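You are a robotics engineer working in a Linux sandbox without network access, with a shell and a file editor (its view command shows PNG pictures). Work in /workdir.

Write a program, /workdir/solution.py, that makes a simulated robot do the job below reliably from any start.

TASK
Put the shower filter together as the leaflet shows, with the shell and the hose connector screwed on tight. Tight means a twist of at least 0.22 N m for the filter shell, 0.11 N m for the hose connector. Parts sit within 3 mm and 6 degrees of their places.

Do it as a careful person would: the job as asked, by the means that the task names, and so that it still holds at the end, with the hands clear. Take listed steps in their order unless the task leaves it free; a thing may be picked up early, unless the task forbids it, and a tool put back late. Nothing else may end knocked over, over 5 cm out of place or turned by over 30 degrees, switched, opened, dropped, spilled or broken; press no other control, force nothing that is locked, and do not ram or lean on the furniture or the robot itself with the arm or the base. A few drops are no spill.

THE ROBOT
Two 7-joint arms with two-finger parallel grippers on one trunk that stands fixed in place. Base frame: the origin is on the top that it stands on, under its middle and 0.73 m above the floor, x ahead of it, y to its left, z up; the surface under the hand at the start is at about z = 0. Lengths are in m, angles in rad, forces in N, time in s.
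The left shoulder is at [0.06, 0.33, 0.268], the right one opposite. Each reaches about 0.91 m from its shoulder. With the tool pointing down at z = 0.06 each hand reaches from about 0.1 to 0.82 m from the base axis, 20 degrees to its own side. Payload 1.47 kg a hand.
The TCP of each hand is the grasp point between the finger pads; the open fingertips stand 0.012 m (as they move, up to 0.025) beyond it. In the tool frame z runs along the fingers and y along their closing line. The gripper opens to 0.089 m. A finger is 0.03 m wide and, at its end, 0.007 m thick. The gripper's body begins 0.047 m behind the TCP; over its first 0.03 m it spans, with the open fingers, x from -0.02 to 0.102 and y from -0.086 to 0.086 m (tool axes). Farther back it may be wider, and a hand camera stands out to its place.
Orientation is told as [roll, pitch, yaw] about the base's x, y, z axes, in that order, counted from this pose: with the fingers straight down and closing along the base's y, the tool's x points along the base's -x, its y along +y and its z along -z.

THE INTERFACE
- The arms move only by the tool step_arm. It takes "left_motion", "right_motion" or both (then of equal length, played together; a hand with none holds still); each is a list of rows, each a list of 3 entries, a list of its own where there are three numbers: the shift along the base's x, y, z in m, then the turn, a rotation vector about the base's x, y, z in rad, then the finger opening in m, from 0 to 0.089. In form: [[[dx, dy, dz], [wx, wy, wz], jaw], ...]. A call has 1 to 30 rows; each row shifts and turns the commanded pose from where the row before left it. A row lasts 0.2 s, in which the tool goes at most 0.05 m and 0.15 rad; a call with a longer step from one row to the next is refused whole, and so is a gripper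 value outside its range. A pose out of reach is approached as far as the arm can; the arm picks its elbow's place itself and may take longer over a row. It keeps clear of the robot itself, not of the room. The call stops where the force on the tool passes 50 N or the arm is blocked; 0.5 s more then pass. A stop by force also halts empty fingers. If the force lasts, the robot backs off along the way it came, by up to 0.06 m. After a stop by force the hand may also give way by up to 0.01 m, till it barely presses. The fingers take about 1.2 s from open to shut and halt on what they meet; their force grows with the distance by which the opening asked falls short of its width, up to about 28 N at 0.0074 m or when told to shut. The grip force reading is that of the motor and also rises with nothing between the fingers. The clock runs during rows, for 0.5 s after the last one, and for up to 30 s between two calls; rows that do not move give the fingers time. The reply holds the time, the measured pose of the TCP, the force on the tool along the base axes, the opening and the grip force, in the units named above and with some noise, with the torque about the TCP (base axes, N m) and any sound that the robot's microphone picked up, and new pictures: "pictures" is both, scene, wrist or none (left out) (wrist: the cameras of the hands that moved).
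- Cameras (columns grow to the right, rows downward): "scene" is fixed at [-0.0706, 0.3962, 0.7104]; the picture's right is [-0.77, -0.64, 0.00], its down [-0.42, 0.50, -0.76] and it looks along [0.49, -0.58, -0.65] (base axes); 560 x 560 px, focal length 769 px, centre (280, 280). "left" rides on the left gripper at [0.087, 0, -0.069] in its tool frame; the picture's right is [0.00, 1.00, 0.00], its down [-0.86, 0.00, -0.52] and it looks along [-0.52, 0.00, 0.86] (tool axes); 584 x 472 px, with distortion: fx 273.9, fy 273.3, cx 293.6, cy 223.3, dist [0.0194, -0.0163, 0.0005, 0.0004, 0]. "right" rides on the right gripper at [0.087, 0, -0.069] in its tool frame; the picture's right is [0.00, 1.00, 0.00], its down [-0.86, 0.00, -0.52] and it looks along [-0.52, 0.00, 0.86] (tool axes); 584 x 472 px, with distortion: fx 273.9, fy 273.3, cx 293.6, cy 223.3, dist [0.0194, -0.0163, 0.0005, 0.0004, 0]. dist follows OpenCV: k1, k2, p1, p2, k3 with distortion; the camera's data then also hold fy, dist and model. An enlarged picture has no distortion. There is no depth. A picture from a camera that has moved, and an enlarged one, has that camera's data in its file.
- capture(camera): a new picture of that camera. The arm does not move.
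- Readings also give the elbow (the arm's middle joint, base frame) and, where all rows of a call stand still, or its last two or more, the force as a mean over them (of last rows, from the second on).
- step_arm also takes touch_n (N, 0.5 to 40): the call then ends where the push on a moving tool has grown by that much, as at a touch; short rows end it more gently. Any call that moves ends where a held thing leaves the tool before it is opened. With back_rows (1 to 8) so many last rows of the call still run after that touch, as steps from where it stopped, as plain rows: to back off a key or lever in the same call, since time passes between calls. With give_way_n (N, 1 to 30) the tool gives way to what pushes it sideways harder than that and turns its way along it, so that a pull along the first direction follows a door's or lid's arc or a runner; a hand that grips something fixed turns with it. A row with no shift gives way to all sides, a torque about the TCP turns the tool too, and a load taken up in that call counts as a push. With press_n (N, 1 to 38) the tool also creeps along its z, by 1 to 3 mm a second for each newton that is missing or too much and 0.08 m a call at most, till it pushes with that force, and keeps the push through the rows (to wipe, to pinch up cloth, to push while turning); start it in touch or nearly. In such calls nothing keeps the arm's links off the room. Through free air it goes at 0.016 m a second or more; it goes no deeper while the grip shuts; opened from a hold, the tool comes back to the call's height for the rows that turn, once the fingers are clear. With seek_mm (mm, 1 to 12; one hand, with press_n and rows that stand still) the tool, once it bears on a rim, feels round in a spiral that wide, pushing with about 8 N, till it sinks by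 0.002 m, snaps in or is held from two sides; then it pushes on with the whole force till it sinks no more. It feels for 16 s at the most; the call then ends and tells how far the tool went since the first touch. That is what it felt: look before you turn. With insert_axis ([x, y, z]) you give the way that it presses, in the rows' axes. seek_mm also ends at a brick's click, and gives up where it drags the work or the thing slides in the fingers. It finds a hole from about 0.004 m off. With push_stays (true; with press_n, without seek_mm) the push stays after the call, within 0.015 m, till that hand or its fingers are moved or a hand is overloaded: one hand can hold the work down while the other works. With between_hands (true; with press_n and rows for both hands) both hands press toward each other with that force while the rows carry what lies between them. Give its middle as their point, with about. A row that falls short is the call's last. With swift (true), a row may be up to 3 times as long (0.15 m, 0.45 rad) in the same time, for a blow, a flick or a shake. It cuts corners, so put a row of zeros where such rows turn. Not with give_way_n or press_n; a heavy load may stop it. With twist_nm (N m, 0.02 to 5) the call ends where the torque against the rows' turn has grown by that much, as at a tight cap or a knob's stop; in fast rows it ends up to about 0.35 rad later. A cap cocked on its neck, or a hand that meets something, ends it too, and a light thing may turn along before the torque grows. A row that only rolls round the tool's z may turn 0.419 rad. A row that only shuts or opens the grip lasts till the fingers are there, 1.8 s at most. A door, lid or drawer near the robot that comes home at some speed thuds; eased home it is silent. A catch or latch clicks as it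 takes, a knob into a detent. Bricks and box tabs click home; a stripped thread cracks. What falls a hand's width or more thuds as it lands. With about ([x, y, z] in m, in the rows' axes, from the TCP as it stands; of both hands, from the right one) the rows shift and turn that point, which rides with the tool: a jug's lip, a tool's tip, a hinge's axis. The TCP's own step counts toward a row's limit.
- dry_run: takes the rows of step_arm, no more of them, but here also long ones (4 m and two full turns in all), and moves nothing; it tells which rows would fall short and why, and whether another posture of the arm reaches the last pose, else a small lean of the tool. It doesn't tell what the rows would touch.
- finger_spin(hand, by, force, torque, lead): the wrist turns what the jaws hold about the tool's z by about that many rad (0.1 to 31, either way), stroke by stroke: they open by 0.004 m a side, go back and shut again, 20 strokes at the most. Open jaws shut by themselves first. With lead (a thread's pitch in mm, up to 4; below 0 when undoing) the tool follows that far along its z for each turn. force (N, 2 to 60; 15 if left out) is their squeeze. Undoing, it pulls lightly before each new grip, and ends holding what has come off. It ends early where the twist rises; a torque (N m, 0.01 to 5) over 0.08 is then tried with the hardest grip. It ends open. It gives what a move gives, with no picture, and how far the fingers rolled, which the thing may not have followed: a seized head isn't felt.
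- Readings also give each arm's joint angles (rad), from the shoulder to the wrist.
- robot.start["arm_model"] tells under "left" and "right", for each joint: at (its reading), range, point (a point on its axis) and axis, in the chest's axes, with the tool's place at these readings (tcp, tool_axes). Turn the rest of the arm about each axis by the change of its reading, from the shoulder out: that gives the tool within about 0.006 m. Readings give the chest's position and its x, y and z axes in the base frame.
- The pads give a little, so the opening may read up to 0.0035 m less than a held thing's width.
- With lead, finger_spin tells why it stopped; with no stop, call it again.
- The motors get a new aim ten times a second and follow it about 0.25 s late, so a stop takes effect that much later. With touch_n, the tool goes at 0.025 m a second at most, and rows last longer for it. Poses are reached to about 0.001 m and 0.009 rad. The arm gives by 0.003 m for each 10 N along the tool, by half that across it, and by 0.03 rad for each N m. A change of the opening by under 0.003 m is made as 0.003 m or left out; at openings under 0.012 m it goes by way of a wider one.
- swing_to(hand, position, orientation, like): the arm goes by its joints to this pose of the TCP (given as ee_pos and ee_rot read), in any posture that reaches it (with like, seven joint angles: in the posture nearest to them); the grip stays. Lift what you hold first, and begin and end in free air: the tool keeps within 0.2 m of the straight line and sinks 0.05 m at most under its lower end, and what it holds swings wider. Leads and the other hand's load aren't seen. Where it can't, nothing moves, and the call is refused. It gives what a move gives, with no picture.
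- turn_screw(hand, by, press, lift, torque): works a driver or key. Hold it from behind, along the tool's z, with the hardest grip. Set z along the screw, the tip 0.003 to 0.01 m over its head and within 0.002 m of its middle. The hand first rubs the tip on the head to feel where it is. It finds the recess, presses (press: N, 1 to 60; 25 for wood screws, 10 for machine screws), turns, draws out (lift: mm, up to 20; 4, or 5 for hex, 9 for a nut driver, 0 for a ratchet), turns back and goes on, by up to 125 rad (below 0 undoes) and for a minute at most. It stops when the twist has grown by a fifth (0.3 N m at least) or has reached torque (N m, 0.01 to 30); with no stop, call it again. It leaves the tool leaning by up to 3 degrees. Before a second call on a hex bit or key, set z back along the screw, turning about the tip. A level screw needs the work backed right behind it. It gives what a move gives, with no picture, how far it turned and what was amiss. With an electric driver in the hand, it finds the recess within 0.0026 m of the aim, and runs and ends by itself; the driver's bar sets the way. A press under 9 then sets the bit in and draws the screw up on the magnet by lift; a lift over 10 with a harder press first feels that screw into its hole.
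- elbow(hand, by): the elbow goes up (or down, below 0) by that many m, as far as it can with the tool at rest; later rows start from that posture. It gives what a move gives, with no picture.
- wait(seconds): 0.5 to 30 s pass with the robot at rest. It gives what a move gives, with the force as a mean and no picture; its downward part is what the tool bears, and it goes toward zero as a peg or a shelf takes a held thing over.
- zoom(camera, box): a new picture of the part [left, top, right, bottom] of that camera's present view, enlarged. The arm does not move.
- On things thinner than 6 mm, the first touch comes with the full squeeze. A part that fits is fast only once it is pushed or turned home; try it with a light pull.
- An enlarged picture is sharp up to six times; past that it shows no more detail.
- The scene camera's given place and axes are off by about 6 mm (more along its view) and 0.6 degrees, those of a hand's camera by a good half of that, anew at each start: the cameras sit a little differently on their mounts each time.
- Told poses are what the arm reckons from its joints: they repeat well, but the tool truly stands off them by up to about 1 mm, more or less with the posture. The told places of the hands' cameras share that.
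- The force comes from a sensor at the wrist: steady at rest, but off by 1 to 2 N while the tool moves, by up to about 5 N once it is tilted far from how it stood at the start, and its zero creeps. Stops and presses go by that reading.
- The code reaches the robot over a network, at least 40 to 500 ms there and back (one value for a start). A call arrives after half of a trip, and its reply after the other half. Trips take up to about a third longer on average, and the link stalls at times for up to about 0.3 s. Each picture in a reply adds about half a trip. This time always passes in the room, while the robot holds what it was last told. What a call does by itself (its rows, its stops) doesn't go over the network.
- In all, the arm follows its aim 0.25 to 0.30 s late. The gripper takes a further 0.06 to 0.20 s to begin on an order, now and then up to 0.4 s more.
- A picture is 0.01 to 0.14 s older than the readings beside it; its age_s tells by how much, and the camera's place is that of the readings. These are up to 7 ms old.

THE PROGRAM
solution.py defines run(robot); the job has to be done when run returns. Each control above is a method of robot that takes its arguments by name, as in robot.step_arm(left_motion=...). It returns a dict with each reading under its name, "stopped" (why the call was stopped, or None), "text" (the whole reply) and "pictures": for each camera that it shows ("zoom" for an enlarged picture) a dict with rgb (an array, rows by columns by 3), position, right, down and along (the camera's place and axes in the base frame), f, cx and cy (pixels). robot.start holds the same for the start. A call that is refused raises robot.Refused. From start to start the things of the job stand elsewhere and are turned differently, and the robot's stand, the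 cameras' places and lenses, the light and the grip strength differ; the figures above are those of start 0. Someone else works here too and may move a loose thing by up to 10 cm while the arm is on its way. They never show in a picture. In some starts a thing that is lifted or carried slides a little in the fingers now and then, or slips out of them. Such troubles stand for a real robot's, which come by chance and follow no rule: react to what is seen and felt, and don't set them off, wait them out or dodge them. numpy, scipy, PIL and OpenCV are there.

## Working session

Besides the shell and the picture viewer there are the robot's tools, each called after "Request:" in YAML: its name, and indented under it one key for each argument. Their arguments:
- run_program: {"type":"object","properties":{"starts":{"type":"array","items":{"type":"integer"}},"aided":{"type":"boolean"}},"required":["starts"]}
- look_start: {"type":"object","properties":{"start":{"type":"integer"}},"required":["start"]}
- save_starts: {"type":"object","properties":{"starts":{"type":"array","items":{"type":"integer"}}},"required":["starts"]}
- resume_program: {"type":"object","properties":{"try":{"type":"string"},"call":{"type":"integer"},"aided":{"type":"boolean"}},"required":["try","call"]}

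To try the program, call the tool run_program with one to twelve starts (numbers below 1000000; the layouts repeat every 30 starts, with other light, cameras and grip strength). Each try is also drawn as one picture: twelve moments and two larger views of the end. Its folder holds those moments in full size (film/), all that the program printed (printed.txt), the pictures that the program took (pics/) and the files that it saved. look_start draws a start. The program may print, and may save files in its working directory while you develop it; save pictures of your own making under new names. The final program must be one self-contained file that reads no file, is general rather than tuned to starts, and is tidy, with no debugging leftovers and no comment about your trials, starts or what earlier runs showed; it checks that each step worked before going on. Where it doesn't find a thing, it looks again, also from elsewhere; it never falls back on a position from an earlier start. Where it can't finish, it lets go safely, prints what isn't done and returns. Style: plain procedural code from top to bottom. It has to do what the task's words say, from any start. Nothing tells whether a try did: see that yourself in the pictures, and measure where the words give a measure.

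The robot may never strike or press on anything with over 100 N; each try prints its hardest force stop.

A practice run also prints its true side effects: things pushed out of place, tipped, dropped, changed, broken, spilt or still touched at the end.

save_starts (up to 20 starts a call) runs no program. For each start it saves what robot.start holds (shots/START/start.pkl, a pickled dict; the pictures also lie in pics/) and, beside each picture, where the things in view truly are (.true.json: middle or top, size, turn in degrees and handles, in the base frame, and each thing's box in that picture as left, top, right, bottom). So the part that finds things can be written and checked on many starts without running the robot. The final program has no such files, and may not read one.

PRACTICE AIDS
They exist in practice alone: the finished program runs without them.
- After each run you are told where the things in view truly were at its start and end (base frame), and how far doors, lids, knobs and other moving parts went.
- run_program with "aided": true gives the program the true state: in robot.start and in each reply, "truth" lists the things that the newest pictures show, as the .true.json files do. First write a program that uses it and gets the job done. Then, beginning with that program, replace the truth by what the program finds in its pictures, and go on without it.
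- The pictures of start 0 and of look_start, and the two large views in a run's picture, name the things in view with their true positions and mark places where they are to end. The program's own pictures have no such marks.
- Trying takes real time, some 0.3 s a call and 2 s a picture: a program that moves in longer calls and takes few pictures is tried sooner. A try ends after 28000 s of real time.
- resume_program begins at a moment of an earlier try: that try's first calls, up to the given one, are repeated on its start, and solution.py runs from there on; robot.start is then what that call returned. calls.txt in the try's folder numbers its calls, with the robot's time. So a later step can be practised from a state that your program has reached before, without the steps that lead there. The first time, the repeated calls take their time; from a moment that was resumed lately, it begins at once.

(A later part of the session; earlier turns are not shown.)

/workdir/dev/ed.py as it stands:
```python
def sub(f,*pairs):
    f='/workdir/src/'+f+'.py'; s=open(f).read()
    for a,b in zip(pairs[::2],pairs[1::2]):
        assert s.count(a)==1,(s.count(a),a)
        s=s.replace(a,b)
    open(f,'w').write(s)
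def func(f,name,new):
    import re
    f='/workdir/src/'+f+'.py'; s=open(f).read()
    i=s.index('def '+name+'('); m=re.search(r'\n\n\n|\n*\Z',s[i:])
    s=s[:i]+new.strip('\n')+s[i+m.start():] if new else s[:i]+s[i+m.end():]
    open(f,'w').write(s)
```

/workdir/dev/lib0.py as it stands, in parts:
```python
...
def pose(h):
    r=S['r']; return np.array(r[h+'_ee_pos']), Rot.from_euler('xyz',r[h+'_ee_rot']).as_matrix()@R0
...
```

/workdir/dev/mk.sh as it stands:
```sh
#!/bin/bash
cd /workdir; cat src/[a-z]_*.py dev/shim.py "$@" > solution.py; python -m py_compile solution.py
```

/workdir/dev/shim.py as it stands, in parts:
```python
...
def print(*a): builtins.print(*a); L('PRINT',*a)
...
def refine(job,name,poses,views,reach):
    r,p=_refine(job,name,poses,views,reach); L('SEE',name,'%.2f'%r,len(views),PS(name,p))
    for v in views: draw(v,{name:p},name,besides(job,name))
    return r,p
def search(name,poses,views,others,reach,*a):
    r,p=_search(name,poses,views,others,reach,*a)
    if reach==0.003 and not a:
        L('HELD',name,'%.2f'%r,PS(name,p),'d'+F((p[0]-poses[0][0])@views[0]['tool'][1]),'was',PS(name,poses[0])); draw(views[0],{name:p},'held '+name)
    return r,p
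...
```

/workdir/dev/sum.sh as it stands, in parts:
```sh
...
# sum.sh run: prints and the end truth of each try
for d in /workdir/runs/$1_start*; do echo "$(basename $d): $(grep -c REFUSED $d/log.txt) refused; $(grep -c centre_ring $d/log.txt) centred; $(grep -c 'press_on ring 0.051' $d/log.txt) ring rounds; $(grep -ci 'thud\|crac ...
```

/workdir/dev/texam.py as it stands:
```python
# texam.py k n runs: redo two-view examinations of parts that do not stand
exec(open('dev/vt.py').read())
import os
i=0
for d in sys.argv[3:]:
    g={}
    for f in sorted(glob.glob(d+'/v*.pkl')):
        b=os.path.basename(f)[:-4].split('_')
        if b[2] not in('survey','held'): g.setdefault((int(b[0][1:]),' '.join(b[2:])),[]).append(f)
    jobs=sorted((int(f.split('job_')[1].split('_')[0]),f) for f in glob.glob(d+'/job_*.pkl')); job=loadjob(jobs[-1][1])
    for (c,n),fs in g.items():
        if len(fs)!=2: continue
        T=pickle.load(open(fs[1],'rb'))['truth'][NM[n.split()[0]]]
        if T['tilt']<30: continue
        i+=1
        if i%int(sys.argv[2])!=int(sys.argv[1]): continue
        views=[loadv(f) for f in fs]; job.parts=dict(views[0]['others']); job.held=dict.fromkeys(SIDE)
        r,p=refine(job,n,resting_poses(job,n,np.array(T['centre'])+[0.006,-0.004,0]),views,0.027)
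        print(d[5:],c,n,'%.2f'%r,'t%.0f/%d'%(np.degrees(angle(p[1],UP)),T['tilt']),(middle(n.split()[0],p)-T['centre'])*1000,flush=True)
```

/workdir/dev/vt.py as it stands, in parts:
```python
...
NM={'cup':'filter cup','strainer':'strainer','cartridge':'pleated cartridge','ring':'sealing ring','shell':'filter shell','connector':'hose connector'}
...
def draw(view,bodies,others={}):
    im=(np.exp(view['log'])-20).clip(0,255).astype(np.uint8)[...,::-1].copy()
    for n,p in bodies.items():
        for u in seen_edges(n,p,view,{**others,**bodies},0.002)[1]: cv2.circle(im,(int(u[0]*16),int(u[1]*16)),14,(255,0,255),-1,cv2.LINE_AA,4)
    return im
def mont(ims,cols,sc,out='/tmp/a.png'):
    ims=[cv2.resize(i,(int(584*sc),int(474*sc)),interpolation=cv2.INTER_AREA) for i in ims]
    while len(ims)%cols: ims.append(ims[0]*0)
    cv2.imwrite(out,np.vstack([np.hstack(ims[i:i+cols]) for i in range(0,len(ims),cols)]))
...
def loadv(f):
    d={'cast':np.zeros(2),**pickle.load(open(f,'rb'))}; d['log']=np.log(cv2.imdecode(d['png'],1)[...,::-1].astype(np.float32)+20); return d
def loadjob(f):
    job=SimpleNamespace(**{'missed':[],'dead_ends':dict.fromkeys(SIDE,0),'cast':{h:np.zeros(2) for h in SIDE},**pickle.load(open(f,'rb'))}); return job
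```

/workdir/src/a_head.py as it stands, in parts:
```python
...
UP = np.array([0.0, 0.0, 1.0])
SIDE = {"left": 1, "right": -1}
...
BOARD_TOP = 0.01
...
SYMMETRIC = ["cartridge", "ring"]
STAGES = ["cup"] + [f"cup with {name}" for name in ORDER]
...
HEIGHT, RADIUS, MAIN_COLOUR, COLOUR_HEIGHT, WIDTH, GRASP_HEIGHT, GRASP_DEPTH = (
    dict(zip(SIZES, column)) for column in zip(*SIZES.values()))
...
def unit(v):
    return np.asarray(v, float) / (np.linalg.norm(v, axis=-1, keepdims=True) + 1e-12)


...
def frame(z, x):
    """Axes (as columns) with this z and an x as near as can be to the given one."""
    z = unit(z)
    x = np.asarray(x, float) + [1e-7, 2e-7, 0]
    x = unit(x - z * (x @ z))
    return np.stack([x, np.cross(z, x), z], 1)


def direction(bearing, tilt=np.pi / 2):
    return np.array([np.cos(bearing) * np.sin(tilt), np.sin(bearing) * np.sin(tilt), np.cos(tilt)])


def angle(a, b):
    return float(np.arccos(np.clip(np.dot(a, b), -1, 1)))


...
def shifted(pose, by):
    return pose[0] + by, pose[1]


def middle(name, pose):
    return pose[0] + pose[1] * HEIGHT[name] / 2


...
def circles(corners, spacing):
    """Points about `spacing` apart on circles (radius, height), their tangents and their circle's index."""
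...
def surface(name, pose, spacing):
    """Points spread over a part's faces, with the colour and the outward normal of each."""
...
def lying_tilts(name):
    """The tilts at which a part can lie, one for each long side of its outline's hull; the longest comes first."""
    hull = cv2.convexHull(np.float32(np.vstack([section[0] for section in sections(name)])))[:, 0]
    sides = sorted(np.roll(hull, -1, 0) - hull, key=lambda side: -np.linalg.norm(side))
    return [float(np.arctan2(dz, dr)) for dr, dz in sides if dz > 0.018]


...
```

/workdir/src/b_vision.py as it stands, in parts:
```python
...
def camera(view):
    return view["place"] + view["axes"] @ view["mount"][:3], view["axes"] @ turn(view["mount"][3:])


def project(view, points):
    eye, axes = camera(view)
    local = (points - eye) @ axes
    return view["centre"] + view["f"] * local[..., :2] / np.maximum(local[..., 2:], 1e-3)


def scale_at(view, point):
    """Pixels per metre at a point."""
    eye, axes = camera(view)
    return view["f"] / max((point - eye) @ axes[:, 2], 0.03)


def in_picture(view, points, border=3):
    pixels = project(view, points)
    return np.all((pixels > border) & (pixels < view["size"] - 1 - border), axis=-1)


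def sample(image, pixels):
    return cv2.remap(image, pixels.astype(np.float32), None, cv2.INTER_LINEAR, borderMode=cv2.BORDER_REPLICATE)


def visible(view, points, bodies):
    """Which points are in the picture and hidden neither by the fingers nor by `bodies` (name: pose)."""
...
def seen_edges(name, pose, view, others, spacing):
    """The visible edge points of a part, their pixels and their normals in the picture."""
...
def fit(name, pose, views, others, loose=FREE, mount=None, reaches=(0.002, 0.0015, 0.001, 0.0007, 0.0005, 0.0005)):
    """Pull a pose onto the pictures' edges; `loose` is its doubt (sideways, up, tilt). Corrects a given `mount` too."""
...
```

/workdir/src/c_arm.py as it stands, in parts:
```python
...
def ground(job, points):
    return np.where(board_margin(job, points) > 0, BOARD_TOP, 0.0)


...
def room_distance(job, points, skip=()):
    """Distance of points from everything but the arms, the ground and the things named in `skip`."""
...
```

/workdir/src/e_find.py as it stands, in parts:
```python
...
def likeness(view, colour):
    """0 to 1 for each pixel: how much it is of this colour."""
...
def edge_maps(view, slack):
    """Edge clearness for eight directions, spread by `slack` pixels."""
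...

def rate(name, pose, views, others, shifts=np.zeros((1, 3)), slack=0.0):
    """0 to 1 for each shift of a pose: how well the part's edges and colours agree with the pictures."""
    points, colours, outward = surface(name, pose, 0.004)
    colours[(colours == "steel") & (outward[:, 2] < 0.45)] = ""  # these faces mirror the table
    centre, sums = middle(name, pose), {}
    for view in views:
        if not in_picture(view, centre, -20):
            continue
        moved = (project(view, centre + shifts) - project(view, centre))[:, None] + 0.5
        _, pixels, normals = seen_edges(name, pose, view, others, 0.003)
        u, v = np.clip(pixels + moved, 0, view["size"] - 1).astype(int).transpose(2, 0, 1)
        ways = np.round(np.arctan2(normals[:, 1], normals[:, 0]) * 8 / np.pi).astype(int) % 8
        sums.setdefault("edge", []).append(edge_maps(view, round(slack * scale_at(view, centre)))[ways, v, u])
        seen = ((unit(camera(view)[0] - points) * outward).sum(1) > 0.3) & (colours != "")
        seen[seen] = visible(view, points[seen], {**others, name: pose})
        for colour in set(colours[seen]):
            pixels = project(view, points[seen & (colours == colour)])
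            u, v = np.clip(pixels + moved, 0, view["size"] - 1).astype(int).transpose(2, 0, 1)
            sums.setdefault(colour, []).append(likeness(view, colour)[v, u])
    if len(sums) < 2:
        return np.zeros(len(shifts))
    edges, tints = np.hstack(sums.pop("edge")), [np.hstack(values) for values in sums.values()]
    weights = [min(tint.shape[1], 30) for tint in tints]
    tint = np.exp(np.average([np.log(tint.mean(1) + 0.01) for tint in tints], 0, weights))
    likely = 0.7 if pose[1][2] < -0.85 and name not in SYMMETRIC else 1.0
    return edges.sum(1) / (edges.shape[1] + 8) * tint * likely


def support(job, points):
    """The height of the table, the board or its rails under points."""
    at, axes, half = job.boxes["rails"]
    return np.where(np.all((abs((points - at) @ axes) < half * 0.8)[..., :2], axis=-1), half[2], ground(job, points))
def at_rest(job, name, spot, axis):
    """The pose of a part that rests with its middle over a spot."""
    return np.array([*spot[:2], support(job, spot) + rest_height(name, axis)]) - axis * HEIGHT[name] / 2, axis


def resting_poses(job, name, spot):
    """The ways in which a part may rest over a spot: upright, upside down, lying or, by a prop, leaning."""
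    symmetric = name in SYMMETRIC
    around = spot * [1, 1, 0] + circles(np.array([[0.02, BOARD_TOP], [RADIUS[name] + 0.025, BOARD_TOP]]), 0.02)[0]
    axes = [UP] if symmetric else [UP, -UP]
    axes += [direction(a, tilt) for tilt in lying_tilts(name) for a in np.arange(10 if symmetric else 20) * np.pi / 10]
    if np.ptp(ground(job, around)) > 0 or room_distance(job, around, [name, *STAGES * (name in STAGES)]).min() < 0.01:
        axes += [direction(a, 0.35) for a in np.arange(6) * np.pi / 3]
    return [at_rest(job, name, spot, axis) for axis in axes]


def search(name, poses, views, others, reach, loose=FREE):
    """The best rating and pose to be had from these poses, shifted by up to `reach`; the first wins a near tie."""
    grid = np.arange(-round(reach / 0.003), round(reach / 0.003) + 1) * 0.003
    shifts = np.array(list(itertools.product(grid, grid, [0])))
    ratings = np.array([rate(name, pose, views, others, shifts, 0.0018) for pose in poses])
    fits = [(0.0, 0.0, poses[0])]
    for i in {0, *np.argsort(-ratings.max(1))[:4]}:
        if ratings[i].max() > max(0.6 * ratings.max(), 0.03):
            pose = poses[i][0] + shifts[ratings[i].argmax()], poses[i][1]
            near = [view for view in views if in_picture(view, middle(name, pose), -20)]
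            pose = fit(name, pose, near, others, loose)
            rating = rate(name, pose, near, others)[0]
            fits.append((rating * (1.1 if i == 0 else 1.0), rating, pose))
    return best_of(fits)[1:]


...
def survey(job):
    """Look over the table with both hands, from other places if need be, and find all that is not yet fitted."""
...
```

Request:
run_program:
  starts: [108,109,110,112,113,114]
  aided: true

```text
start 108: the program ran to its end; ended at 3468 s after 1228 calls; force stops 0; side effects: filter cartridge on the floor; picture: runs/055_start108/film.png
truly, at the start (base frame, m): filter cup middle [0.252, -0.099, 0.038], turned -57.0 degrees; strainer middle [0.189, 0.031, 0.035], turned -56.0 degrees; pleated cartridge middle [0.431, 0.098, 0.039], turned 138.0 degrees; sealing ring middle [0.265, -0.225, 0.02], turned -90.0 degrees; filter shell middle [0.407, -0.035, 0.045], turned 29.0 degrees; hose connector middle [0.432, -0.305, 0.028], turned -102.0 degrees; shower filter leaflet middle [0.588, -0.044, 0.133], turned -86.0 degrees; teal work board middle [0.32, -0.1, 0.009], turned -90.0 degrees
truly, at the end (base frame, m): filter cup middle [0.257, -0.098, 0.038], turned -176.0 degrees; strainer middle [0.258, -0.098, 0.059], turned 55.0 degrees; pleated cartridge middle [-0.179, 0.218, -0.708], turned 76.0 degrees; sealing ring middle [0.265, -0.225, 0.02], turned -90.0 degrees; filter shell middle [0.407, -0.035, 0.045], turned 29.0 degrees; hose connector middle [0.432, -0.305, 0.028], turned -102.0 degrees; face cloth middle [0.462, 0.443, 0.018], its own corners [[0.519, 0.445, 0.003], [0.496, 0.341, 0.018], [0.442, 0.321, 0.029], [0.519, 0.559, 0.003]], 29% lying open
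Not fitted: cartridge, ring, shell, connector

start 109: the program ran to its end; ended at 1211 s after 608 calls; force stops 0; side effects: none; picture: runs/055_start109/film.png
truly, at the start (base frame, m): filter cup middle [0.226, -0.152, 0.038], turned -88.0 degrees; strainer middle [0.161, 0.002, 0.035], turned 142.0 degrees; pleated cartridge middle [0.317, -0.092, 0.039], turned 70.0 degrees; sealing ring middle [0.215, -0.225, 0.02], turned -90.0 degrees; filter shell middle [0.339, -0.286, 0.045], turned 15.0 degrees; hose connector middle [0.37, -0.152, 0.028], turned -70.0 degrees; shower filter leaflet middle [0.546, -0.11, 0.133], turned -88.0 degrees; teal work board middle [0.27, -0.1, 0.009], turned -90.0 degrees
truly, at the end (base frame, m): filter cup middle [0.224, 0.003, 0.038], turned -167.0 degrees; strainer middle [0.224, 0.003, 0.059], turned -44.0 degrees; pleated cartridge middle [0.223, 0.003, 0.071], turned 90.0 degrees; sealing ring middle [0.224, 0.003, 0.053], turned 116.0 degrees; filter shell middle [0.224, 0.003, 0.09], turned -86.0 degrees; hose connector middle [0.224, 0.003, 0.13], turned -42.0 degrees; face cloth middle [0.412, 0.443, 0.018], its own corners [[0.469, 0.445, 0.003], [0.446, 0.341, 0.018], [0.392, 0.321, 0.029], [0.469, 0.559, 0.003]], 29% lying open
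The shell is tightened with 0.42 N m.
The connector is tightened with 0.24 N m.
The filter is put together.

start 110: the program ran to its end; ended at 3802 s after 1445 calls; force stops 0; side effects: none; picture: runs/055_start110/film.png
truly, at the start (base frame, m): filter cup middle [0.319, -0.098, 0.038], turned 89.0 degrees; strainer middle [0.192, 0.103, 0.035], turned 159.0 degrees; pleated cartridge middle [0.351, 0.128, 0.039], turned 103.0 degrees; sealing ring middle [0.236, -0.199, 0.02], turned -90.0 degrees; filter shell middle [0.378, -0.003, 0.045], turned 24.0 degrees; hose connector middle [0.412, 0.122, 0.028], turned -69.0 degrees; teal work board middle [0.291, -0.074, 0.009], turned -90.0 degrees; shower filter leaflet middle [0.589, -0.057, 0.133], turned -90.0 degrees
truly, at the end (base frame, m): filter cup middle [0.168, -0.084, 0.039], turned -107.0 degrees; strainer middle [0.129, -0.071, 0.033], turned 65.0 degrees; pleated cartridge middle [0.119, -0.067, 0.03], turned -94.0 degrees; sealing ring middle [0.146, -0.077, 0.038], turned 72.0 degrees; filter shell middle [0.234, -0.074, 0.045], turned 116.0 degrees; hose connector middle [0.412, 0.121, 0.028], turned -69.0 degrees; face cloth middle [0.462, 0.493, 0.018], its own corners [[0.52, 0.495, 0.003], [0.496, 0.391, 0.018], [0.442, 0.371, 0.029], [0.519, 0.609, 0.003]], 29% lying open
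Not fitted: strainer, cartridge, ring, shell, connector

start 112: the program ran to its end; ended at 1869 s after 866 calls; force stops 0; side effects: none; picture: runs/055_start112/film.png
truly, at the start (base frame, m): filter cup middle [0.405, -0.271, 0.038], turned -97.0 degrees; strainer middle [0.203, 0.012, 0.035], turned 118.0 degrees; pleated cartridge middle [0.361, -0.065, 0.039], turned -162.0 degrees; sealing ring middle [0.268, -0.158, 0.02], turned -92.0 degrees; filter shell middle [0.421, -0.186, 0.045], turned -175.0 degrees; hose connector middle [0.442, 0.038, 0.028], turned 28.0 degrees; teal work board middle [0.326, -0.035, 0.009], turned -92.0 degrees; shower filter leaflet middle [0.589, 0.081, 0.133], turned -90.0 degrees
truly, at the end (base frame, m): filter cup middle [0.271, 0.027, 0.038], turned 156.0 degrees; strainer middle [0.271, 0.027, 0.059], turned -102.0 degrees; pleated cartridge middle [0.27, 0.027, 0.071], turned 118.0 degrees; sealing ring middle [0.271, 0.027, 0.053], turned -8.0 degrees; filter shell middle [0.271, 0.027, 0.09], turned 92.0 degrees; hose connector middle [0.271, 0.027, 0.13], turned -155.0 degrees; face cloth middle [0.462, 0.543, 0.018], its own corners [[0.52, 0.545, 0.003], [0.496, 0.441, 0.018], [0.442, 0.421, 0.029], [0.519, 0.659, 0.003]], 29% lying open
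The shell is tightened with 0.39 N m.
The connector is tightened with 0.27 N m.
The filter is put together.

start 113: the program ran to its end; ended at 1324 s after 639 calls; force stops 0; side effects: none; picture: runs/055_start113/film.png
truly, at the start (base frame, m): filter cup middle [0.227, -0.098, 0.038], turned -132.0 degrees; strainer middle [0.226, 0.087, 0.035], turned 104.0 degrees; pleated cartridge middle [0.4, 0.115, 0.039], turned -95.0 degrees; sealing ring middle [0.215, -0.225, 0.02], turned -90.0 degrees; filter shell middle [0.385, -0.01, 0.045], turned -25.0 degrees; hose connector middle [0.398, -0.303, 0.028], turned 13.0 degrees; shower filter leaflet middle [0.544, -0.098, 0.133], turned -90.0 degrees; teal work board middle [0.27, -0.1, 0.009], turned -90.0 degrees
truly, at the end (base frame, m): filter cup middle [0.227, -0.1, 0.038], turned 130.0 degrees; strainer middle [0.226, -0.1, 0.059], turned -165.0 degrees; pleated cartridge middle [0.226, -0.1, 0.071], turned 33.0 degrees; sealing ring middle [0.227, -0.099, 0.053], turned 17.0 degrees; filter shell middle [0.227, -0.1, 0.09], turned 64.0 degrees; hose connector middle [0.227, -0.1, 0.13], turned 128.0 degrees; face cloth middle [0.412, 0.443, 0.018], its own corners [[0.469, 0.445, 0.003], [0.446, 0.341, 0.018], [0.392, 0.321, 0.029], [0.469, 0.559, 0.003]], 29% lying open
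The shell is tightened with 0.48 N m.
The connector is tightened with 0.30 N m.
The filter is put together.

start 114: the program ran to its end; ended at 1635 s after 686 calls; force stops 0; side effects: none; picture: runs/055_start114/film.png
truly, at the start (base frame, m): filter cup middle [0.295, -0.088, 0.038], turned 167.0 degrees; strainer middle [0.114, -0.034, 0.031], turned 43.0 degrees; pleated cartridge middle [0.334, 0.052, 0.039], turned -168.0 degrees; sealing ring middle [0.215, -0.175, 0.02], turned -90.0 degrees; filter shell middle [0.34, -0.22, 0.045], turned 144.0 degrees; hose connector middle [0.365, -0.07, 0.028], turned -74.0 degrees; shower filter leaflet middle [0.533, -0.074, 0.133], turned -91.0 degrees; teal work board middle [0.27, -0.05, 0.009], turned -90.0 degrees
truly, at the end (base frame, m): filter cup middle [0.226, 0.036, 0.038], turned -87.0 degrees; pleated cartridge middle [0.226, 0.034, 0.071], turned 71.0 degrees; sealing ring middle [0.226, 0.035, 0.053], turned 16.0 degrees; filter shell middle [0.226, 0.036, 0.09], turned -22.0 degrees; hose connector middle [0.226, 0.036, 0.13], turned -32.0 degrees; face cloth middle [0.412, 0.493, 0.018], its own corners [[0.47, 0.495, 0.003], [0.446, 0.391, 0.018], [0.392, 0.371, 0.029], [0.469, 0.609, 0.003]], 29% lying open
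The shell is tightened with 0.42 N m.
The connector is tightened with 0.24 N m.
The filter is put together.
```

```bash
cd /workdir; for s in 108 109 110 112 113 114; do echo "== $s"; grep -E "Trying" runs/055_start$s/log.txt | sed 's/PRINT Trying again://; s/  */ /g' | cut -c1-62 | head -10 | paste -sd'|' ; done; grep -n "cart\[[^]]*-708" runs/055_start108/log.txt | head -1 | cut -c1-200
```

```text
== 108
 103 230 the cup did not come up with the hand.| 214 479 the cartridge is not to be seen.| 250 584 the cartridge is not to be seen.| 286 698 the cartridge is not to be seen.| 322 809 the cartridge is not to be seen.| 358 916 the cartridge is not to be seen.| 394 1023 the cartridge is not to be seen.| 430 1134 the cartridge is not to be seen.| 466 1240 the cartridge is not to be seen.| 502 1345 the cartridge is not to be seen.
== 109

== 110
 31 70 the cup is not where it was seen.| 428 928 the fingers met something on their way to the cup.| 467 1036 the shell is not to be seen.| 503 1160 the cup with ring is not to be seen.| 539 1291 the cup with cartridge is not to be seen.| 575 1403 the cup with strainer is not to be seen.| 611 1504 the cup is not to be seen.| 647 1608 the cup is not to be seen.| 683 1708 the cup is not to be seen.| 719 1807 the cup is not to be seen.
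== 112
 115 258 the fingers did not close on the strainer.| 337 661 the right arm was stopped on its way (stopped (right | 362 727 the right arm was stopped on its way (stopped (right | 385 790 the shell did not come up with the hand.| 552 1193 the right arm was stopped on its way (stopped (right| 566 1241 the right hand finds no free way to its work.| 580 1286 the left hand finds no free way to its work.| 613 1366 the connector is not in the hand as it should be.| 691 1515 the right arm was stopped on its way (stopped (right
== 113

== 114
 124 302 the fingers did not close on the strainer.
```

```bash
cd /workdir && W=175 dev/lg 055_start108 172 180 | grep -v "travel" | cut -c1-175 | tail -7; echo; W=190 dev/lg 055_start110 385 432 | grep -vE "travel|swing|CAST|find_parts" | cut -c1-190 | tail -42
```

```text
 174 374 .swing r [349.1 108.6 114.5] [-0.31 0.23 -3.10] F[0.1 0.5 -0.7] M[-0.06 0.01 -0.02] w43.1 g28 cart[354 117 91] y171 t22 cup[257 -98 38] y-176 t0
 175 376 .swing r [268.0 119.6 114.4] [-0.41 0.67 -2.59] F[0.2 0.4 -0.9] M[-0.04 0.01 -0.02] w43.1 g27 cart[275 136 97] y-162 t44 cup[257 -98 38] y-176 t0
 176 378 .swing r [187.4 130.8 114.5] [0.01 1.15 -1.83] F[0.5 0.2 -1.3] M[0.06 0.02 0.05] w43.1 g27 cart[193 154 105] y-132 t66 cup[257 -98 38] y-176 t0
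 177 380 .step_ r touch=3 [187.8 131.3 81.1] [0.01 1.15 -1.83] F[0.6 0.3 -0.9] M[0.01 0.04 0.06] w43.1 g28 cart[187 127 45] y102 t126 cup[257 -98 38] y-176 t0 row 10: TOUCH
 179 383 STATE tipped cartridge
 179 383 survey
 180 386 .swing r [297.7 -124.0 188.3] [-0.10 0.86 -2.20] F[0.3 0.4 -0.6] M[0.03 0.01 0.00] w58.3 g0 heard: thud, thud

 387 804 SEE shell 0.28 2 [441.4 -99.0 15.6] tilt 21.5 err[-7.8 -0.7 12.7] t154
 389 811 .step_ r touch=4 [428.5 -109.4 56.5] [-0.36 -0.10 2.06] F[0.5 0.6 -1.1] M[-0.06 0.03 -0.01] w72.8 g0 shel[440 -107 35] y68 t154 cup[228 -75 38] y-54 t0
 390 813 .step_ r [428.5 -110.0 57.8] [-0.37 -0.10 2.06] F[1.6 1.0 1.5] M[-0.02 0.04 0.02] w58.9 g26 shel[437 -108 35] y65 t156 cup[228 -75 38] y-54 t0
 391 815 .step_ r [428.8 -109.8 106.2] [-0.36 -0.10 2.06] F[1.0 0.5 -1.4] M[-0.04 0.11 0.01] w58.9 g26 shel[437 -108 84] y65 t156 cup[228 -75 38] y-54 t0
 392 815 HELD shell 0.39 [440.5 -102.8 69.6] tilt 23.6 err[-6.2 -5.5 17.2] t156 d[2.3 0.5 -6.5] was [441.6 -98.9 63.9] tilt 21.4 err[-4.6 -0.5 12.1] t156
 392 815 put_on right shell
 394 822 HELD shell 0.53 [248.6 -29.7 123.7] tilt 1.3 err[0.7 -0.5 23.2] t176 d[1.3 -0.3 -2.7] was [248.6 -28.4 121.0] tilt 0.1 err[0.6 1.6 20.5] t176
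 395 822 SEE cup with ring 0.79 1 [228.6 -75.5 10.0] tilt 0.0 err[0.6 -0.5 -0.0] t0
 396 825 .step_ r [231.0 -70.3 156.1] [0.01 0.04 1.24] F[0.7 0.5 -0.7] M[-0.04 0.10 0.00] w58.9 g26 shel[229 -76 132] y17 t177 cup[224 -85 43] y-53 t20
 397 827 .step_ r touch=2.5 [230.8 -70.4 154.6] [0.01 0.04 1.24] F[0.8 0.4 -0.1] M[-0.05 0.10 0.00] w58.9 g26 shel[229 -76 131] y17 t177 cup[224 -86 43] y-53 t20 row 3: TOUCH
 398 844 .step_ r press=10 seek_=3 [232.1 -71.3 154.5] [0.02 0.04 1.25] F[0.8 1.0 6.4] M[-0.13 0.18 0.00] w58.9 g26 shel[230 -77 130] y18 t178 cup[224 -87 43] y-52 t20 the right tool went si
 399 852 .step_ r press=10 seek_=4 [230.8 -70.8 95.9] [-0.01 0.00 1.24] F[1.0 0.6 0.5] M[-0.10 0.10 0.01] w58.4 g25 shel[229 -76 72] y17 t178 cup[210 -130 39] y-25 t90 the right tool went si
 400 860 .step_ r press=5 twist=0.08 [225.6 -76.0 68.3] [-2.97] F[0.2 -1.9 6.0] M[-0.10 0.20 0.01] w58.4 g26 shel[231 -75 45] y136 t178 cup[178 -107 39] y-59 t90
 402 864 run_down shell
 404 868 SEE shell 0.59 1 [231.5 -74.3 32.0] tilt 3.5 err[0.1 -1.3 21.4] t180
 407 872 SEE shell 0.54 2 [231.4 -74.3 32.2] tilt 3.5 err[0.4 -1.1 21.7] t180
 410 880 .step_ r touch=4 [231.8 -73.9 78.1] [-1.39] F[1.3 0.5 1.4] M[-0.04 0.14 0.01] w72.8 g0 shel[232 -75 45] y135 t180 cup[178 -107 39] y-59 t90
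 411 882 .step_ r [232.1 -73.0 79.8] [-1.39] F[1.7 1.6 4.2] M[-0.11 0.28 -0.03] w58.4 g26 shel[232 -74 45] y133 t178 cup[182 -106 40] y-54 t83
 412 887 .step_ r press=4 twist=0.09 [233.4 -74.9 79.3] [2.49] F[-0.1 -0.5 2.2] M[-0.11 0.15 -0.01] w58.4 g27 shel[233 -75 45] y-4 t179 cup[171 -94 39] y-85 t90 row 19: the torque grew by th
 415 894 .step_ r touch=4 [231.8 -73.6 78.2] [-1.39] F[1.2 0.2 -0.3] M[-0.03 0.19 0.00] w72.8 g0 shel[233 -74 45] y-4 t180 cup[171 -93 39] y-85 t90
 416 896 .step_ r [232.3 -73.0 79.5] [-1.39] F[0.9 -0.4 4.4] M[-0.09 0.16 0.01] w58.9 g27 shel[233 -73 45] y-3 t179 cup[175 -93 40] y-75 t83
 417 904 .step_ r press=4 twist=0.09 [233.1 -74.9 79.3] [-0.01 0.00 0.69] F[2.9 -1.9 4.5] M[-0.24 -0.03 0.03] w58.4 g27 shel[234 -75 45] y116 t179 cup[171 -76 39] y-103 t92
 420 908 SEE shell 0.56 1 [234.2 -74.5 32.2] tilt 0.5 err[0.3 -0.2 21.7] t180
 423 912 SEE shell 0.53 2 [233.4 -75.1 32.5] tilt 3.7 err[0.6 0.7 22.0] t180
 427 925 .step_ l touch=4 [240.4 -22.6 55.4] [0.01 1.22 1.45] F[-0.7 1.1 0.6] M[-0.03 -0.04 0.09] w88.8 g0 shel[234 -74 45] y116 t180 cup[171 -76 39] y-103 t92
 428 928 .step_ l touch=4 [235.6 -58.7 42.5] [0.01 1.22 1.46] F[-0.3 1.2 0.5] M[-0.05 -0.02 0.05] w88.8 g0 shel[234 -74 45] y116 t180 cup[166 -89 40] y-108 t90 row 9: TOUCH
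 428 928 PRINT Trying again: the fingers met something on their way to the cup.
 428 928 let_go
 432 933 survey
```

```bash
cd /workdir && cat > /tmp/t1.py <<'EOF'
exec(open('dev/vt.py').read())
ims=[]
for pat in ('v0387_*shell','v0392_*shell','v0394_*shell','v0404_*shell','v0420_*shell'):
    for f in sorted(glob.glob('runs/055_start110/'+pat+'.pkl')):
        v=loadv(f); p=v['bodies']['shell']; T=v['truth'][NM['shell']]
        fl=(p[0]+p[1]*0.0475,-p[1])
        r,q=search('shell',[fl],[v],{},0.006)
        print(f[-22:],'upright %.2f'%rate('shell',p,[v],{})[0],'flipped %.2f'%r,np.degrees(angle(q[1],UP)).round(),T['tilt'],(middle('shell',q)-T['centre'])*1000)
        ims.append(draw(v,{'shell':q}))
mont(ims,3,0.6)
EOF
python /tmp/t1.py
```

```text
10/v0387_100_shell.pkl upright 0.26 flipped 0.30 157.0 154 [ 1.15  5.53 -6.58]
110/v0387_99_shell.pkl upright 0.29 flipped 0.47 154.0 154 [-0.03  0.35 -0.42]
392_101_held_shell.pkl upright 0.39 flipped 0.37 158.0 156 [ 0.05 -0.86 -0.11]
394_102_held_shell.pkl upright 0.53 flipped 0.43 178.0 176 [ 0.6  -0.05  1.86]
10/v0404_104_shell.pkl upright 0.59 flipped 0.55 180.0 180 [-0.21  0.03 -0.34]
10/v0420_107_shell.pkl upright 0.59 flipped 0.45 180.0 180 [ 0.33 -0.29  0.03]
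```

View /tmp/a.png

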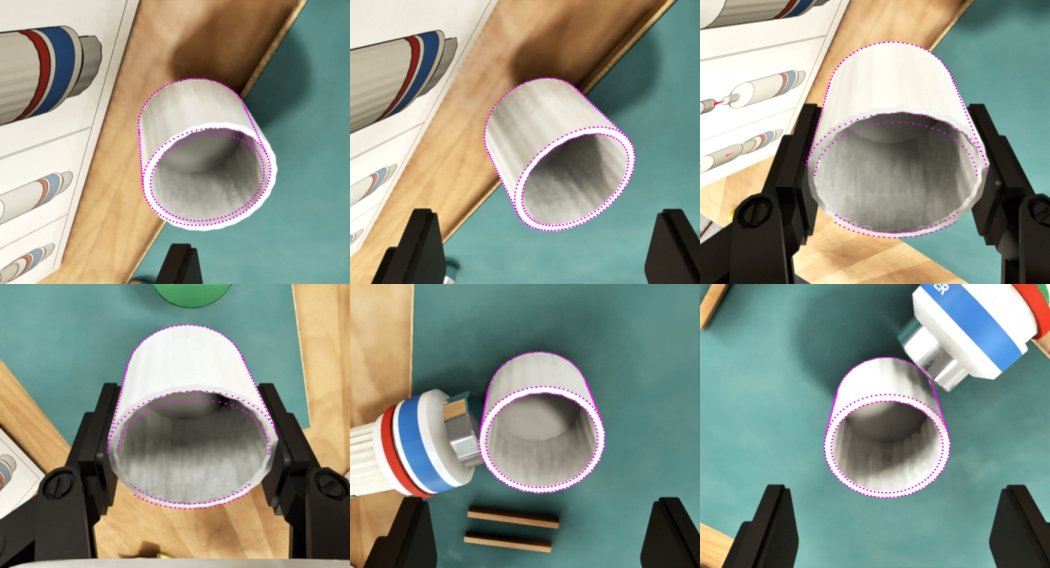

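```bash
cd /workdir && cat > /tmp/t2.py <<'EOF'
exec(open('dev/vt.py').read())
import collections,os,random
R=collections.defaultdict(list)
fs=glob.glob('runs/049_start*/v*.pkl')+glob.glob('runs/052_start*/v*.pkl')+glob.glob('runs/055_start11[234]/v*.pkl'); random.seed(0); random.shuffle(fs)
bad=[f for p in ('v0387_*shell','v0392_*shell','v0394_*shell','v0404_*shell','v0420_*shell') for f in glob.glob('runs/055_start110/'+p+'.pkl')]
for f in bad+fs[:1800]:
    v=loadv(f)
    for n,p in v['bodies'].items():
        b=n.split()[0]; T=v['truth'].get(NM[b])
        if not T or n=='ring' or not in_picture(v,middle(n,p),30): continue
        ok=np.linalg.norm(middle(b,p)-T['centre'])<0.006
        pts,px,nm=seen_edges(n,p,v,v['others'],0.003)
        if len(pts)<20: continue
        u,w=np.clip(px+0.5,0,v['size']-1).astype(int).T; ways=np.round(np.arctan2(nm[:,1],nm[:,0])*8/np.pi).astype(int)%8
        e=edge_maps(v,0)[ways,w,u]; nar=np.linalg.norm(np.cross(pts-p[0],p[1]),axis=1)<0.0105
        if nar.sum()<8 or e.mean()<0.4 and f not in bad: continue
        R[n,'BAD' if f in bad else ok,'survey' in f].append(e[nar].mean()/e.mean())
for k in sorted(R,key=str): print(k,len(R[k]),np.percentile(R[k],[0,2,10,50,100]))
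EOF
timeout 570 python /tmp/t2.py
```

```text
('cartridge', np.False_, False) 6 [0.43 0.43 0.44 1.1  1.21]
('cartridge', np.True_, False) 131 [0.24 0.44 0.73 1.13 1.84]
('cartridge', np.True_, True) 78 [0.32 0.37 0.53 1.07 1.36]
('connector', np.False_, False) 1 [0.71 0.71 0.71 0.71 0.71]
('connector', np.False_, True) 9 [0.64 0.65 0.67 0.92 1.09]
('connector', np.True_, False) 261 [0.33 0.68 0.91 1.13 1.4 ]
('connector', np.True_, True) 123 [0.51 0.53 0.75 1.08 1.39]
('cup with cartridge', np.True_, False) 69 [0.35 0.4  0.53 0.84 1.16]
('cup with cartridge', np.True_, True) 16 [0.99 1.   1.04 1.19 1.33]
('cup with connector', np.True_, True) 24 [0.56 0.57 0.65 0.76 0.89]
('cup with ring', np.True_, False) 16 [0.09 0.13 0.29 0.71 0.9 ]
('cup with ring', np.True_, True) 13 [0.94 0.95 0.98 1.11 1.24]
('cup with shell', np.False_, False) 2 [0.6  0.61 0.63 0.75 0.9 ]
('cup with shell', np.False_, True) 1 [0.76 0.76 0.76 0.76 0.76]
('cup with shell', np.True_, False) 67 [0.31 0.32 0.42 0.75 1.03]
('cup with shell', np.True_, True) 55 [0.35 0.39 0.47 0.69 0.97]
('cup with strainer', np.True_, False) 27 [0.04 0.21 0.49 0.8  1.05]
('cup with strainer', np.True_, True) 27 [0.32 0.34 0.43 0.88 1.06]
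('shell', 'BAD', False) 6 [0.08 0.09 0.12 0.22 0.62]
('shell', np.False_, True) 1 [0.86 0.86 0.86 0.86 0.86]
('shell', np.True_, False) 216 [0.35 0.52 0.65 0.84 1.19]
('shell', np.True_, True) 130 [0.39 0.47 0.57 0.74 1.15]
('strainer', np.False_, True) 7 [0.82 0.83 0.84 0.86 1.06]
('strainer', np.True_, False) 129 [0.77 0.8  0.92 1.05 1.27]
('strainer', np.True_, True) 55 [0.25 0.35 0.54 0.86 1.1 ]
```

```bash
cd /workdir && cat > /tmp/ed7.py <<'EOF'
exec(open('/workdir/dev/ed.py').read())
func('e_find','rate','''
def rate(name, pose, views, others, shifts=np.zeros((1, 3)), slack=0.0):
    """0 to 1 for each shift of a pose: how well the part's edges and colours agree with the pictures."""
    points, colours, outward = surface(name, pose, 0.004)
    colours[(colours == "steel") & (outward[:, 2] < 0.45)] = ""  # these faces mirror the table
    centre, edges, marks = middle(name, pose), [], {}
    for view in views:
        if not in_picture(view, centre, -20):
            continue
        moved = (project(view, centre + shifts) - project(view, centre))[:, None] + 0.5
        lines, pixels, normals = seen_edges(name, pose, view, others, 0.003)
        u, v = np.clip(pixels + moved, 0, view["size"] - 1).astype(int).transpose(2, 0, 1)
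        ways = np.round(np.arctan2(normals[:, 1], normals[:, 0]) * 8 / np.pi).astype(int) % 8
        edges.append(edge_maps(view, round(slack * scale_at(view, centre)))[ways, v, u])
        stub = (lines - pose[0]) @ pose[1] > 0.059
        if name == "shell" and stub.any():  # only its stub tells the shell's top from its mouth
            marks.setdefault("stub", []).append(3 * edges[-1][:, stub])
        seen = ((unit(camera(view)[0] - points) * outward).sum(1) > 0.3) & (colours != "")
        seen[seen] = visible(view, points[seen], {**others, name: pose})
        for colour in set(colours[seen]):
            pixels = project(view, points[seen & (colours == colour)])
            u, v = np.clip(pixels + moved, 0, view["size"] - 1).astype(int).transpose(2, 0, 1)
            marks.setdefault(colour, []).append(likeness(view, colour)[v, u])
    if not marks:
        return np.zeros(len(shifts))
    edges, marks = np.hstack(edges), [np.hstack(mark) for mark in marks.values()]
    weights = [min(mark.shape[1], 30) for mark in marks]
    marked = np.exp(np.average([np.log(np.minimum(mark.mean(1), 1) + 0.01) for mark in marks], 0, weights))
    likely = 0.7 if pose[1][2] < -0.85 and name not in SYMMETRIC else 1.0
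    return edges.sum(1) / (edges.shape[1] + 8) * marked * likely
''')
func('e_find','resting_poses','''
def resting_poses(job, name, spot):
    """The ways in which a part may rest over a spot: upright, upside down, lying or, by a prop, leaning."""
    around = spot * [1, 1, 0] + circles(np.array([[0.02, BOARD_TOP], [RADIUS[name] + 0.025, BOARD_TOP]]), 0.02)[0]
    itself, symmetric = STAGES if name in STAGES else [name], name in SYMMETRIC
    propped = np.ptp(ground(job, around)) > 0 or room_distance(job, around, itself).min() < 0.01
    axes = [UP] + [direction(a, 0.35) for a in np.arange(6 * propped) * np.pi / 3]
    axes += [] if symmetric else [-axis for axis in axes]
    axes += [direction(a, tilt) for tilt in lying_tilts(name) for a in np.arange(10 if symmetric else 20) * np.pi / 10]
    return [at_rest(job, name, spot, axis) for axis in axes]
''')
EOF
python /tmp/ed7.py; python /tmp/t1.py; (python dev/texam.py 0 1 runs/055_start110 runs/055_start112 | cut -c1-90 | grep -E "shell|conn" & N=3 timeout 560 python dev/tsurvey.py runs/049_start* | sed 's/\[[^]]*\] \[[^]]*\] //' | cut -c1-150 | paste -sd'|'; wait)
```

```text
10/v0387_100_shell.pkl upright 0.18 flipped 0.30 157.0 154 [ 1.15  5.53 -6.58]
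110/v0387_99_shell.pkl upright 0.09 flipped 0.47 154.0 154 [-0.03  0.35 -0.42]
392_101_held_shell.pkl upright 0.17 flipped 0.37 158.0 156 [ 0.05 -0.86 -0.11]
394_102_held_shell.pkl upright 0.27 flipped 0.43 178.0 176 [ 0.6  -0.05  1.86]
10/v0404_104_shell.pkl upright 0.35 flipped 0.55 180.0 180 [-0.21  0.03 -0.34]
10/v0420_107_shell.pkl upright 0.38 flipped 0.45 180.0 180 [ 0.33 -0.29  0.03]
055_start110 387 shell 0.24 t136/154 [-18.51  17.23  -5.15]
055_start110 407 shell 0.63 t4/180 [ 5.72 -8.25  1.25]
055_start110 423 shell 0.58 t0/180 [ 5.4   8.84 -0.5 ]
055_start112 356 shell 0.79 t89/89 [-0.81  0.72 -0.62]
055_start112 381 shell 0.70 t90/90 [-0.8   0.42 -0.34]
055_start112 404 shell 0.72 t90/90 [-0.34  0.26 -0.02]
055_start112 545 connector 0.38 t110/109 [-0.06 -0.1   0.54]
055_start112 603 connector 0.25 t7/81 [10.75  1.22  1.84]
055_start112 651 connector 0.36 t109/109 [-0.32  0.48  0.87]
055_start112 671 connector 0.34 t106/109 [-0.33 -0.22  0.34]
055_start112 682 connector 0.44 t109/109 [-0.17  0.55  0.51]
055_start112 722 connector 0.41 t109/109 [-0.09  0.13  0.39]
049_start121 12 stage 0 22s |049_start121 375 stage 5 5s |049_start124 12 stage 0 24s |049_start124 403 stage 5 13s |049_start132 12 stage 0 21s |049_start132 351 stage 5 14s |049_start168 12 stage 0 23s |049_start168 299 stage 4 32s connector r0.60 e8 t5/109|049_start168 325 stage 4 30s |049_start170 12 stage 0 21s |049_start170 341 stage 5 3s |049_start175 12 stage 0 24s cup r0.87 e11 t2/0; strainer r0.82 e12 t1/0; ring r0.91 e10 t2/0; connector r0.61 rival 0.58 [232.11 -98.47  28.55]; conne|049_start175 359 stage 5 9s |049_start177 12 stage 0 22s |049_start177 43 stage 0 22s |049_start177 386 stage 5 7s |049_start46 12 stage 0 25s |049_start46 86 stage 1 21s connector r0.43 e5 t12/0|049_start46 364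 stage 5 14s 
```

```bash
cd /workdir && cat > /tmp/t3.py <<'EOF'
exec(open('dev/vt.py').read())
import collections,random
def contrast(v,p):
    ax=frame(p[1],[1,0,0]); out=[]
    for c in ([[0.003,0.0688],[0.007,0.0688]],[[0.016,0.0558],[0.023,0.0516]]):
        P=p[0]+circles(np.array(c),0.003)[0]@ax.T; P=P[visible(v,P,{**v['others'],'shell':p})]
        if len(P)<5: return np.nan
        out.append(sample(v['log'],project(v,P)[None]).mean())
    return out[1]-out[0]
d='runs/055_start110'; job=loadjob(sorted(glob.glob(d+'/job_*'))[-1]); ims=[]
for c in (387,407,423):
    views=[loadv(f) for f in sorted(glob.glob(d+'/v0%d_*shell.pkl'%c))]; T=views[1]['truth'][NM['shell']]; job.parts={}; job.held=dict.fromkeys(SIDE)
    r,p=refine(job,'shell',resting_poses(job,'shell',np.array(T['centre'])+[0.006,-0.004,0]),views,0.027)
    print(r,np.degrees(angle(p[1],UP)),[contrast(v,p) for v in views]); ims+=[draw(v,{'shell':p}) for v in views]
mont(ims,3,0.5)
R=collections.defaultdict(list)
fs=[f for r in ('049','052','048','047') for f in glob.glob('runs/%s_start*/v*shell.pkl'%r)+glob.glob('runs/%s_start*/v*survey.pkl'%r)]
for f in fs:
    v=pickle.load(open(f,'rb')); p=v['bodies'].get('shell'); T=v['truth'].get(NM['shell'])
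    if p is None or not T or np.linalg.norm(middle('shell',p)-T['centre'])>0.006 or p[1][2]<0.9: continue
    v=loadv(f)
    if in_picture(v,middle('shell',p),30): R['survey' in f].append(contrast(v,p))
for k in R: print(k,len(R[k]),np.nanpercentile(R[k],[0,1,5,20,50,100]))
EOF
timeout 570 python /tmp/t3.py
```

```text
0.2449006775346049 135.8887974300736 [nan, nan]
0.5396881831040173 179.84424110701826 [nan, nan]
0.45992027486410253 179.94797827895442 [nan, nan]
False 223 [-0.6  -0.37 -0.18 -0.09  0.27  1.15]
True 120 [-0.2  -0.13 -0.03  0.06  0.48  0.93]
```

View /tmp/a.png

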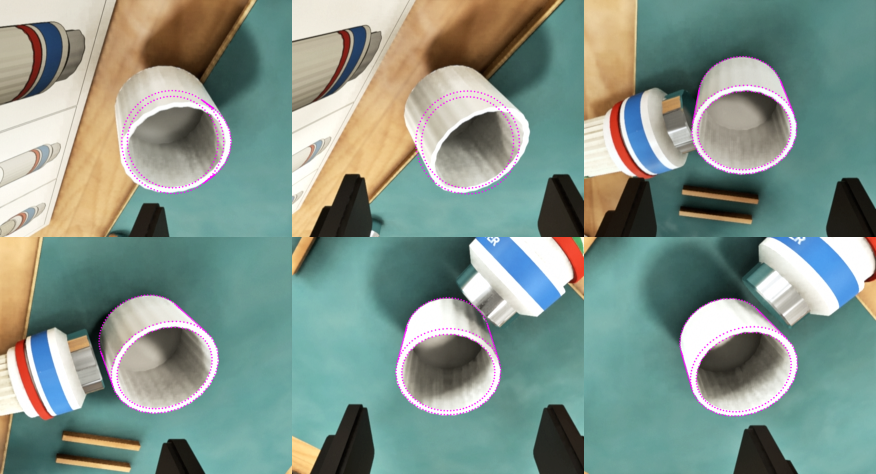

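```bash
cd /workdir && cat > /tmp/t4.py <<'EOF'
exec(open('dev/vt.py').read())
d='runs/055_start110'; job=loadjob(sorted(glob.glob(d+'/job_*'))[-1])
views=[loadv(f) for f in sorted(glob.glob(d+'/v0387_*shell.pkl'))]; T=views[1]['truth'][NM['shell']]; job.parts={}; job.held=dict.fromkeys(SIDE)
P=resting_poses(job,'shell',np.array(T['centre'])+[0.006,-0.004,0])
g=np.arange(-9,10)*0.003; S=np.array(list(itertools.product(g,g,[0])))
R=np.array([rate('shell',p,views,{},S,0.0018) for p in P]); print(T['centre'],T['yaw'])
for i in np.argsort(-R.max(1)/np.array([0.7 if p[1][2]<-0.85 else 1 for p in P]))[:8]:
    p=fit('shell',shifted(P[i],S[R[i].argmax()]),views,{}); q=fit('shell',p,views,{})
    print(i,'%.2f'%R[i].max(),np.degrees(angle(P[i][1],UP)).round(),middle('shell',P[i])[2].round(3),'->','%.2f'%rate('shell',p,views,{})[0],np.degrees(angle(p[1],UP)).round(),'%.2f'%rate('shell',q,views,{})[0],np.degrees(angle(q[1],UP)).round())
EOF
python /tmp/t4.py; grep -E "FOUND shell|SEE shell" runs/055_start110/log.txt | awk '$1>360 && $1<390' | cut -c1-120
```

```text
[0.44, -0.107, 0.035] 68.0
12 0.44 160.0 0.036 -> 0.47 154.0 0.48 154.0
40 0.55 133.0 0.031 -> 0.20 135.0 0.22 137.0
11 0.35 160.0 0.036 -> 0.18 158.0 0.16 157.0
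5 0.49 20.0 0.043 -> 0.16 23.0 0.18 26.0
39 0.45 133.0 0.031 -> 0.18 137.0 0.19 142.0
41 0.45 133.0 0.031 -> 0.24 136.0 0.25 136.0
10 0.29 160.0 0.036 -> 0.12 164.0 0.13 165.0
35 0.39 133.0 0.031 -> 0.13 138.0 0.18 143.0
 380 764  FOUND shell [440.6 -97.4 7.7] tilt 15.0 err[3.3 1.1 6.0] t154
 384 800    SEE shell 0.18 1 [436.4 -95.8 3.6] tilt 7.0 err[-7.5 12.7 2.8] t154
 387 804    SEE shell 0.28 2 [441.4 -99.0 15.6] tilt 21.5 err[-7.8 -0.7 12.7] t154
```

```bash
cd /workdir && cat > /tmp/ed8.py <<'EOF'
exec(open('/workdir/dev/ed.py').read())
sub('e_find','''    likely = 0.7 if pose[1][2] < -0.85 and name not in SYMMETRIC else 1.0
    return edges.sum(1) / (edges.shape[1] + 8) * marked * likely''','''    return edges.sum(1) / (edges.shape[1] + 8) * marked''',
'''            rating = rate(name, pose, near, others)[0]
''','''            upside_down = pose[1][2] < -0.85 and name not in SYMMETRIC
            rating = rate(name, pose, near, others)[0] * (0.7 if upside_down else 1.0)
''')
EOF
python /tmp/ed8.py; (python dev/texam.py 0 2 runs/052_start* > /tmp/e0_new2.txt 2>&1 & python dev/texam.py 1 2 runs/052_start* > /tmp/e1_new2.txt 2>&1; wait); cat /tmp/e?_new.txt | cut -d'[' -f1 > /tmp/o.txt; cat /tmp/e?_new2.txt | cut -d'[' -f1 > /tmp/n.txt; diff /tmp/o.txt /tmp/n.txt | grep '^[<>]' | paste -sd'|'; dev/mk.sh
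```

```text
< 052_start100 315 shell 0.73 t125/125 |> 052_start100 315 shell 0.74 t125/125 |< 052_start102 437 shell 0.68 t90/90 |> 052_start102 437 shell 0.69 t90/90 |< 052_start103 978 connector 0.33 t27/180 |> 052_start103 978 connector 0.29 t179/180 |< 052_start100 467 cup with shell 0.19 t17/90 |> 052_start100 467 cup with shell 0.14 t134/90 |< 052_start103 408 shell 0.83 t132/133 |> 052_start103 408 shell 0.85 t132/133 |< 052_start103 738 connector 0.29 t22/180 |< 052_start103 830 connector 0.26 t4/180 |> 052_start103 738 connector 0.37 t179/180 |> 052_start103 830 connector 0.33 t177/180 
```

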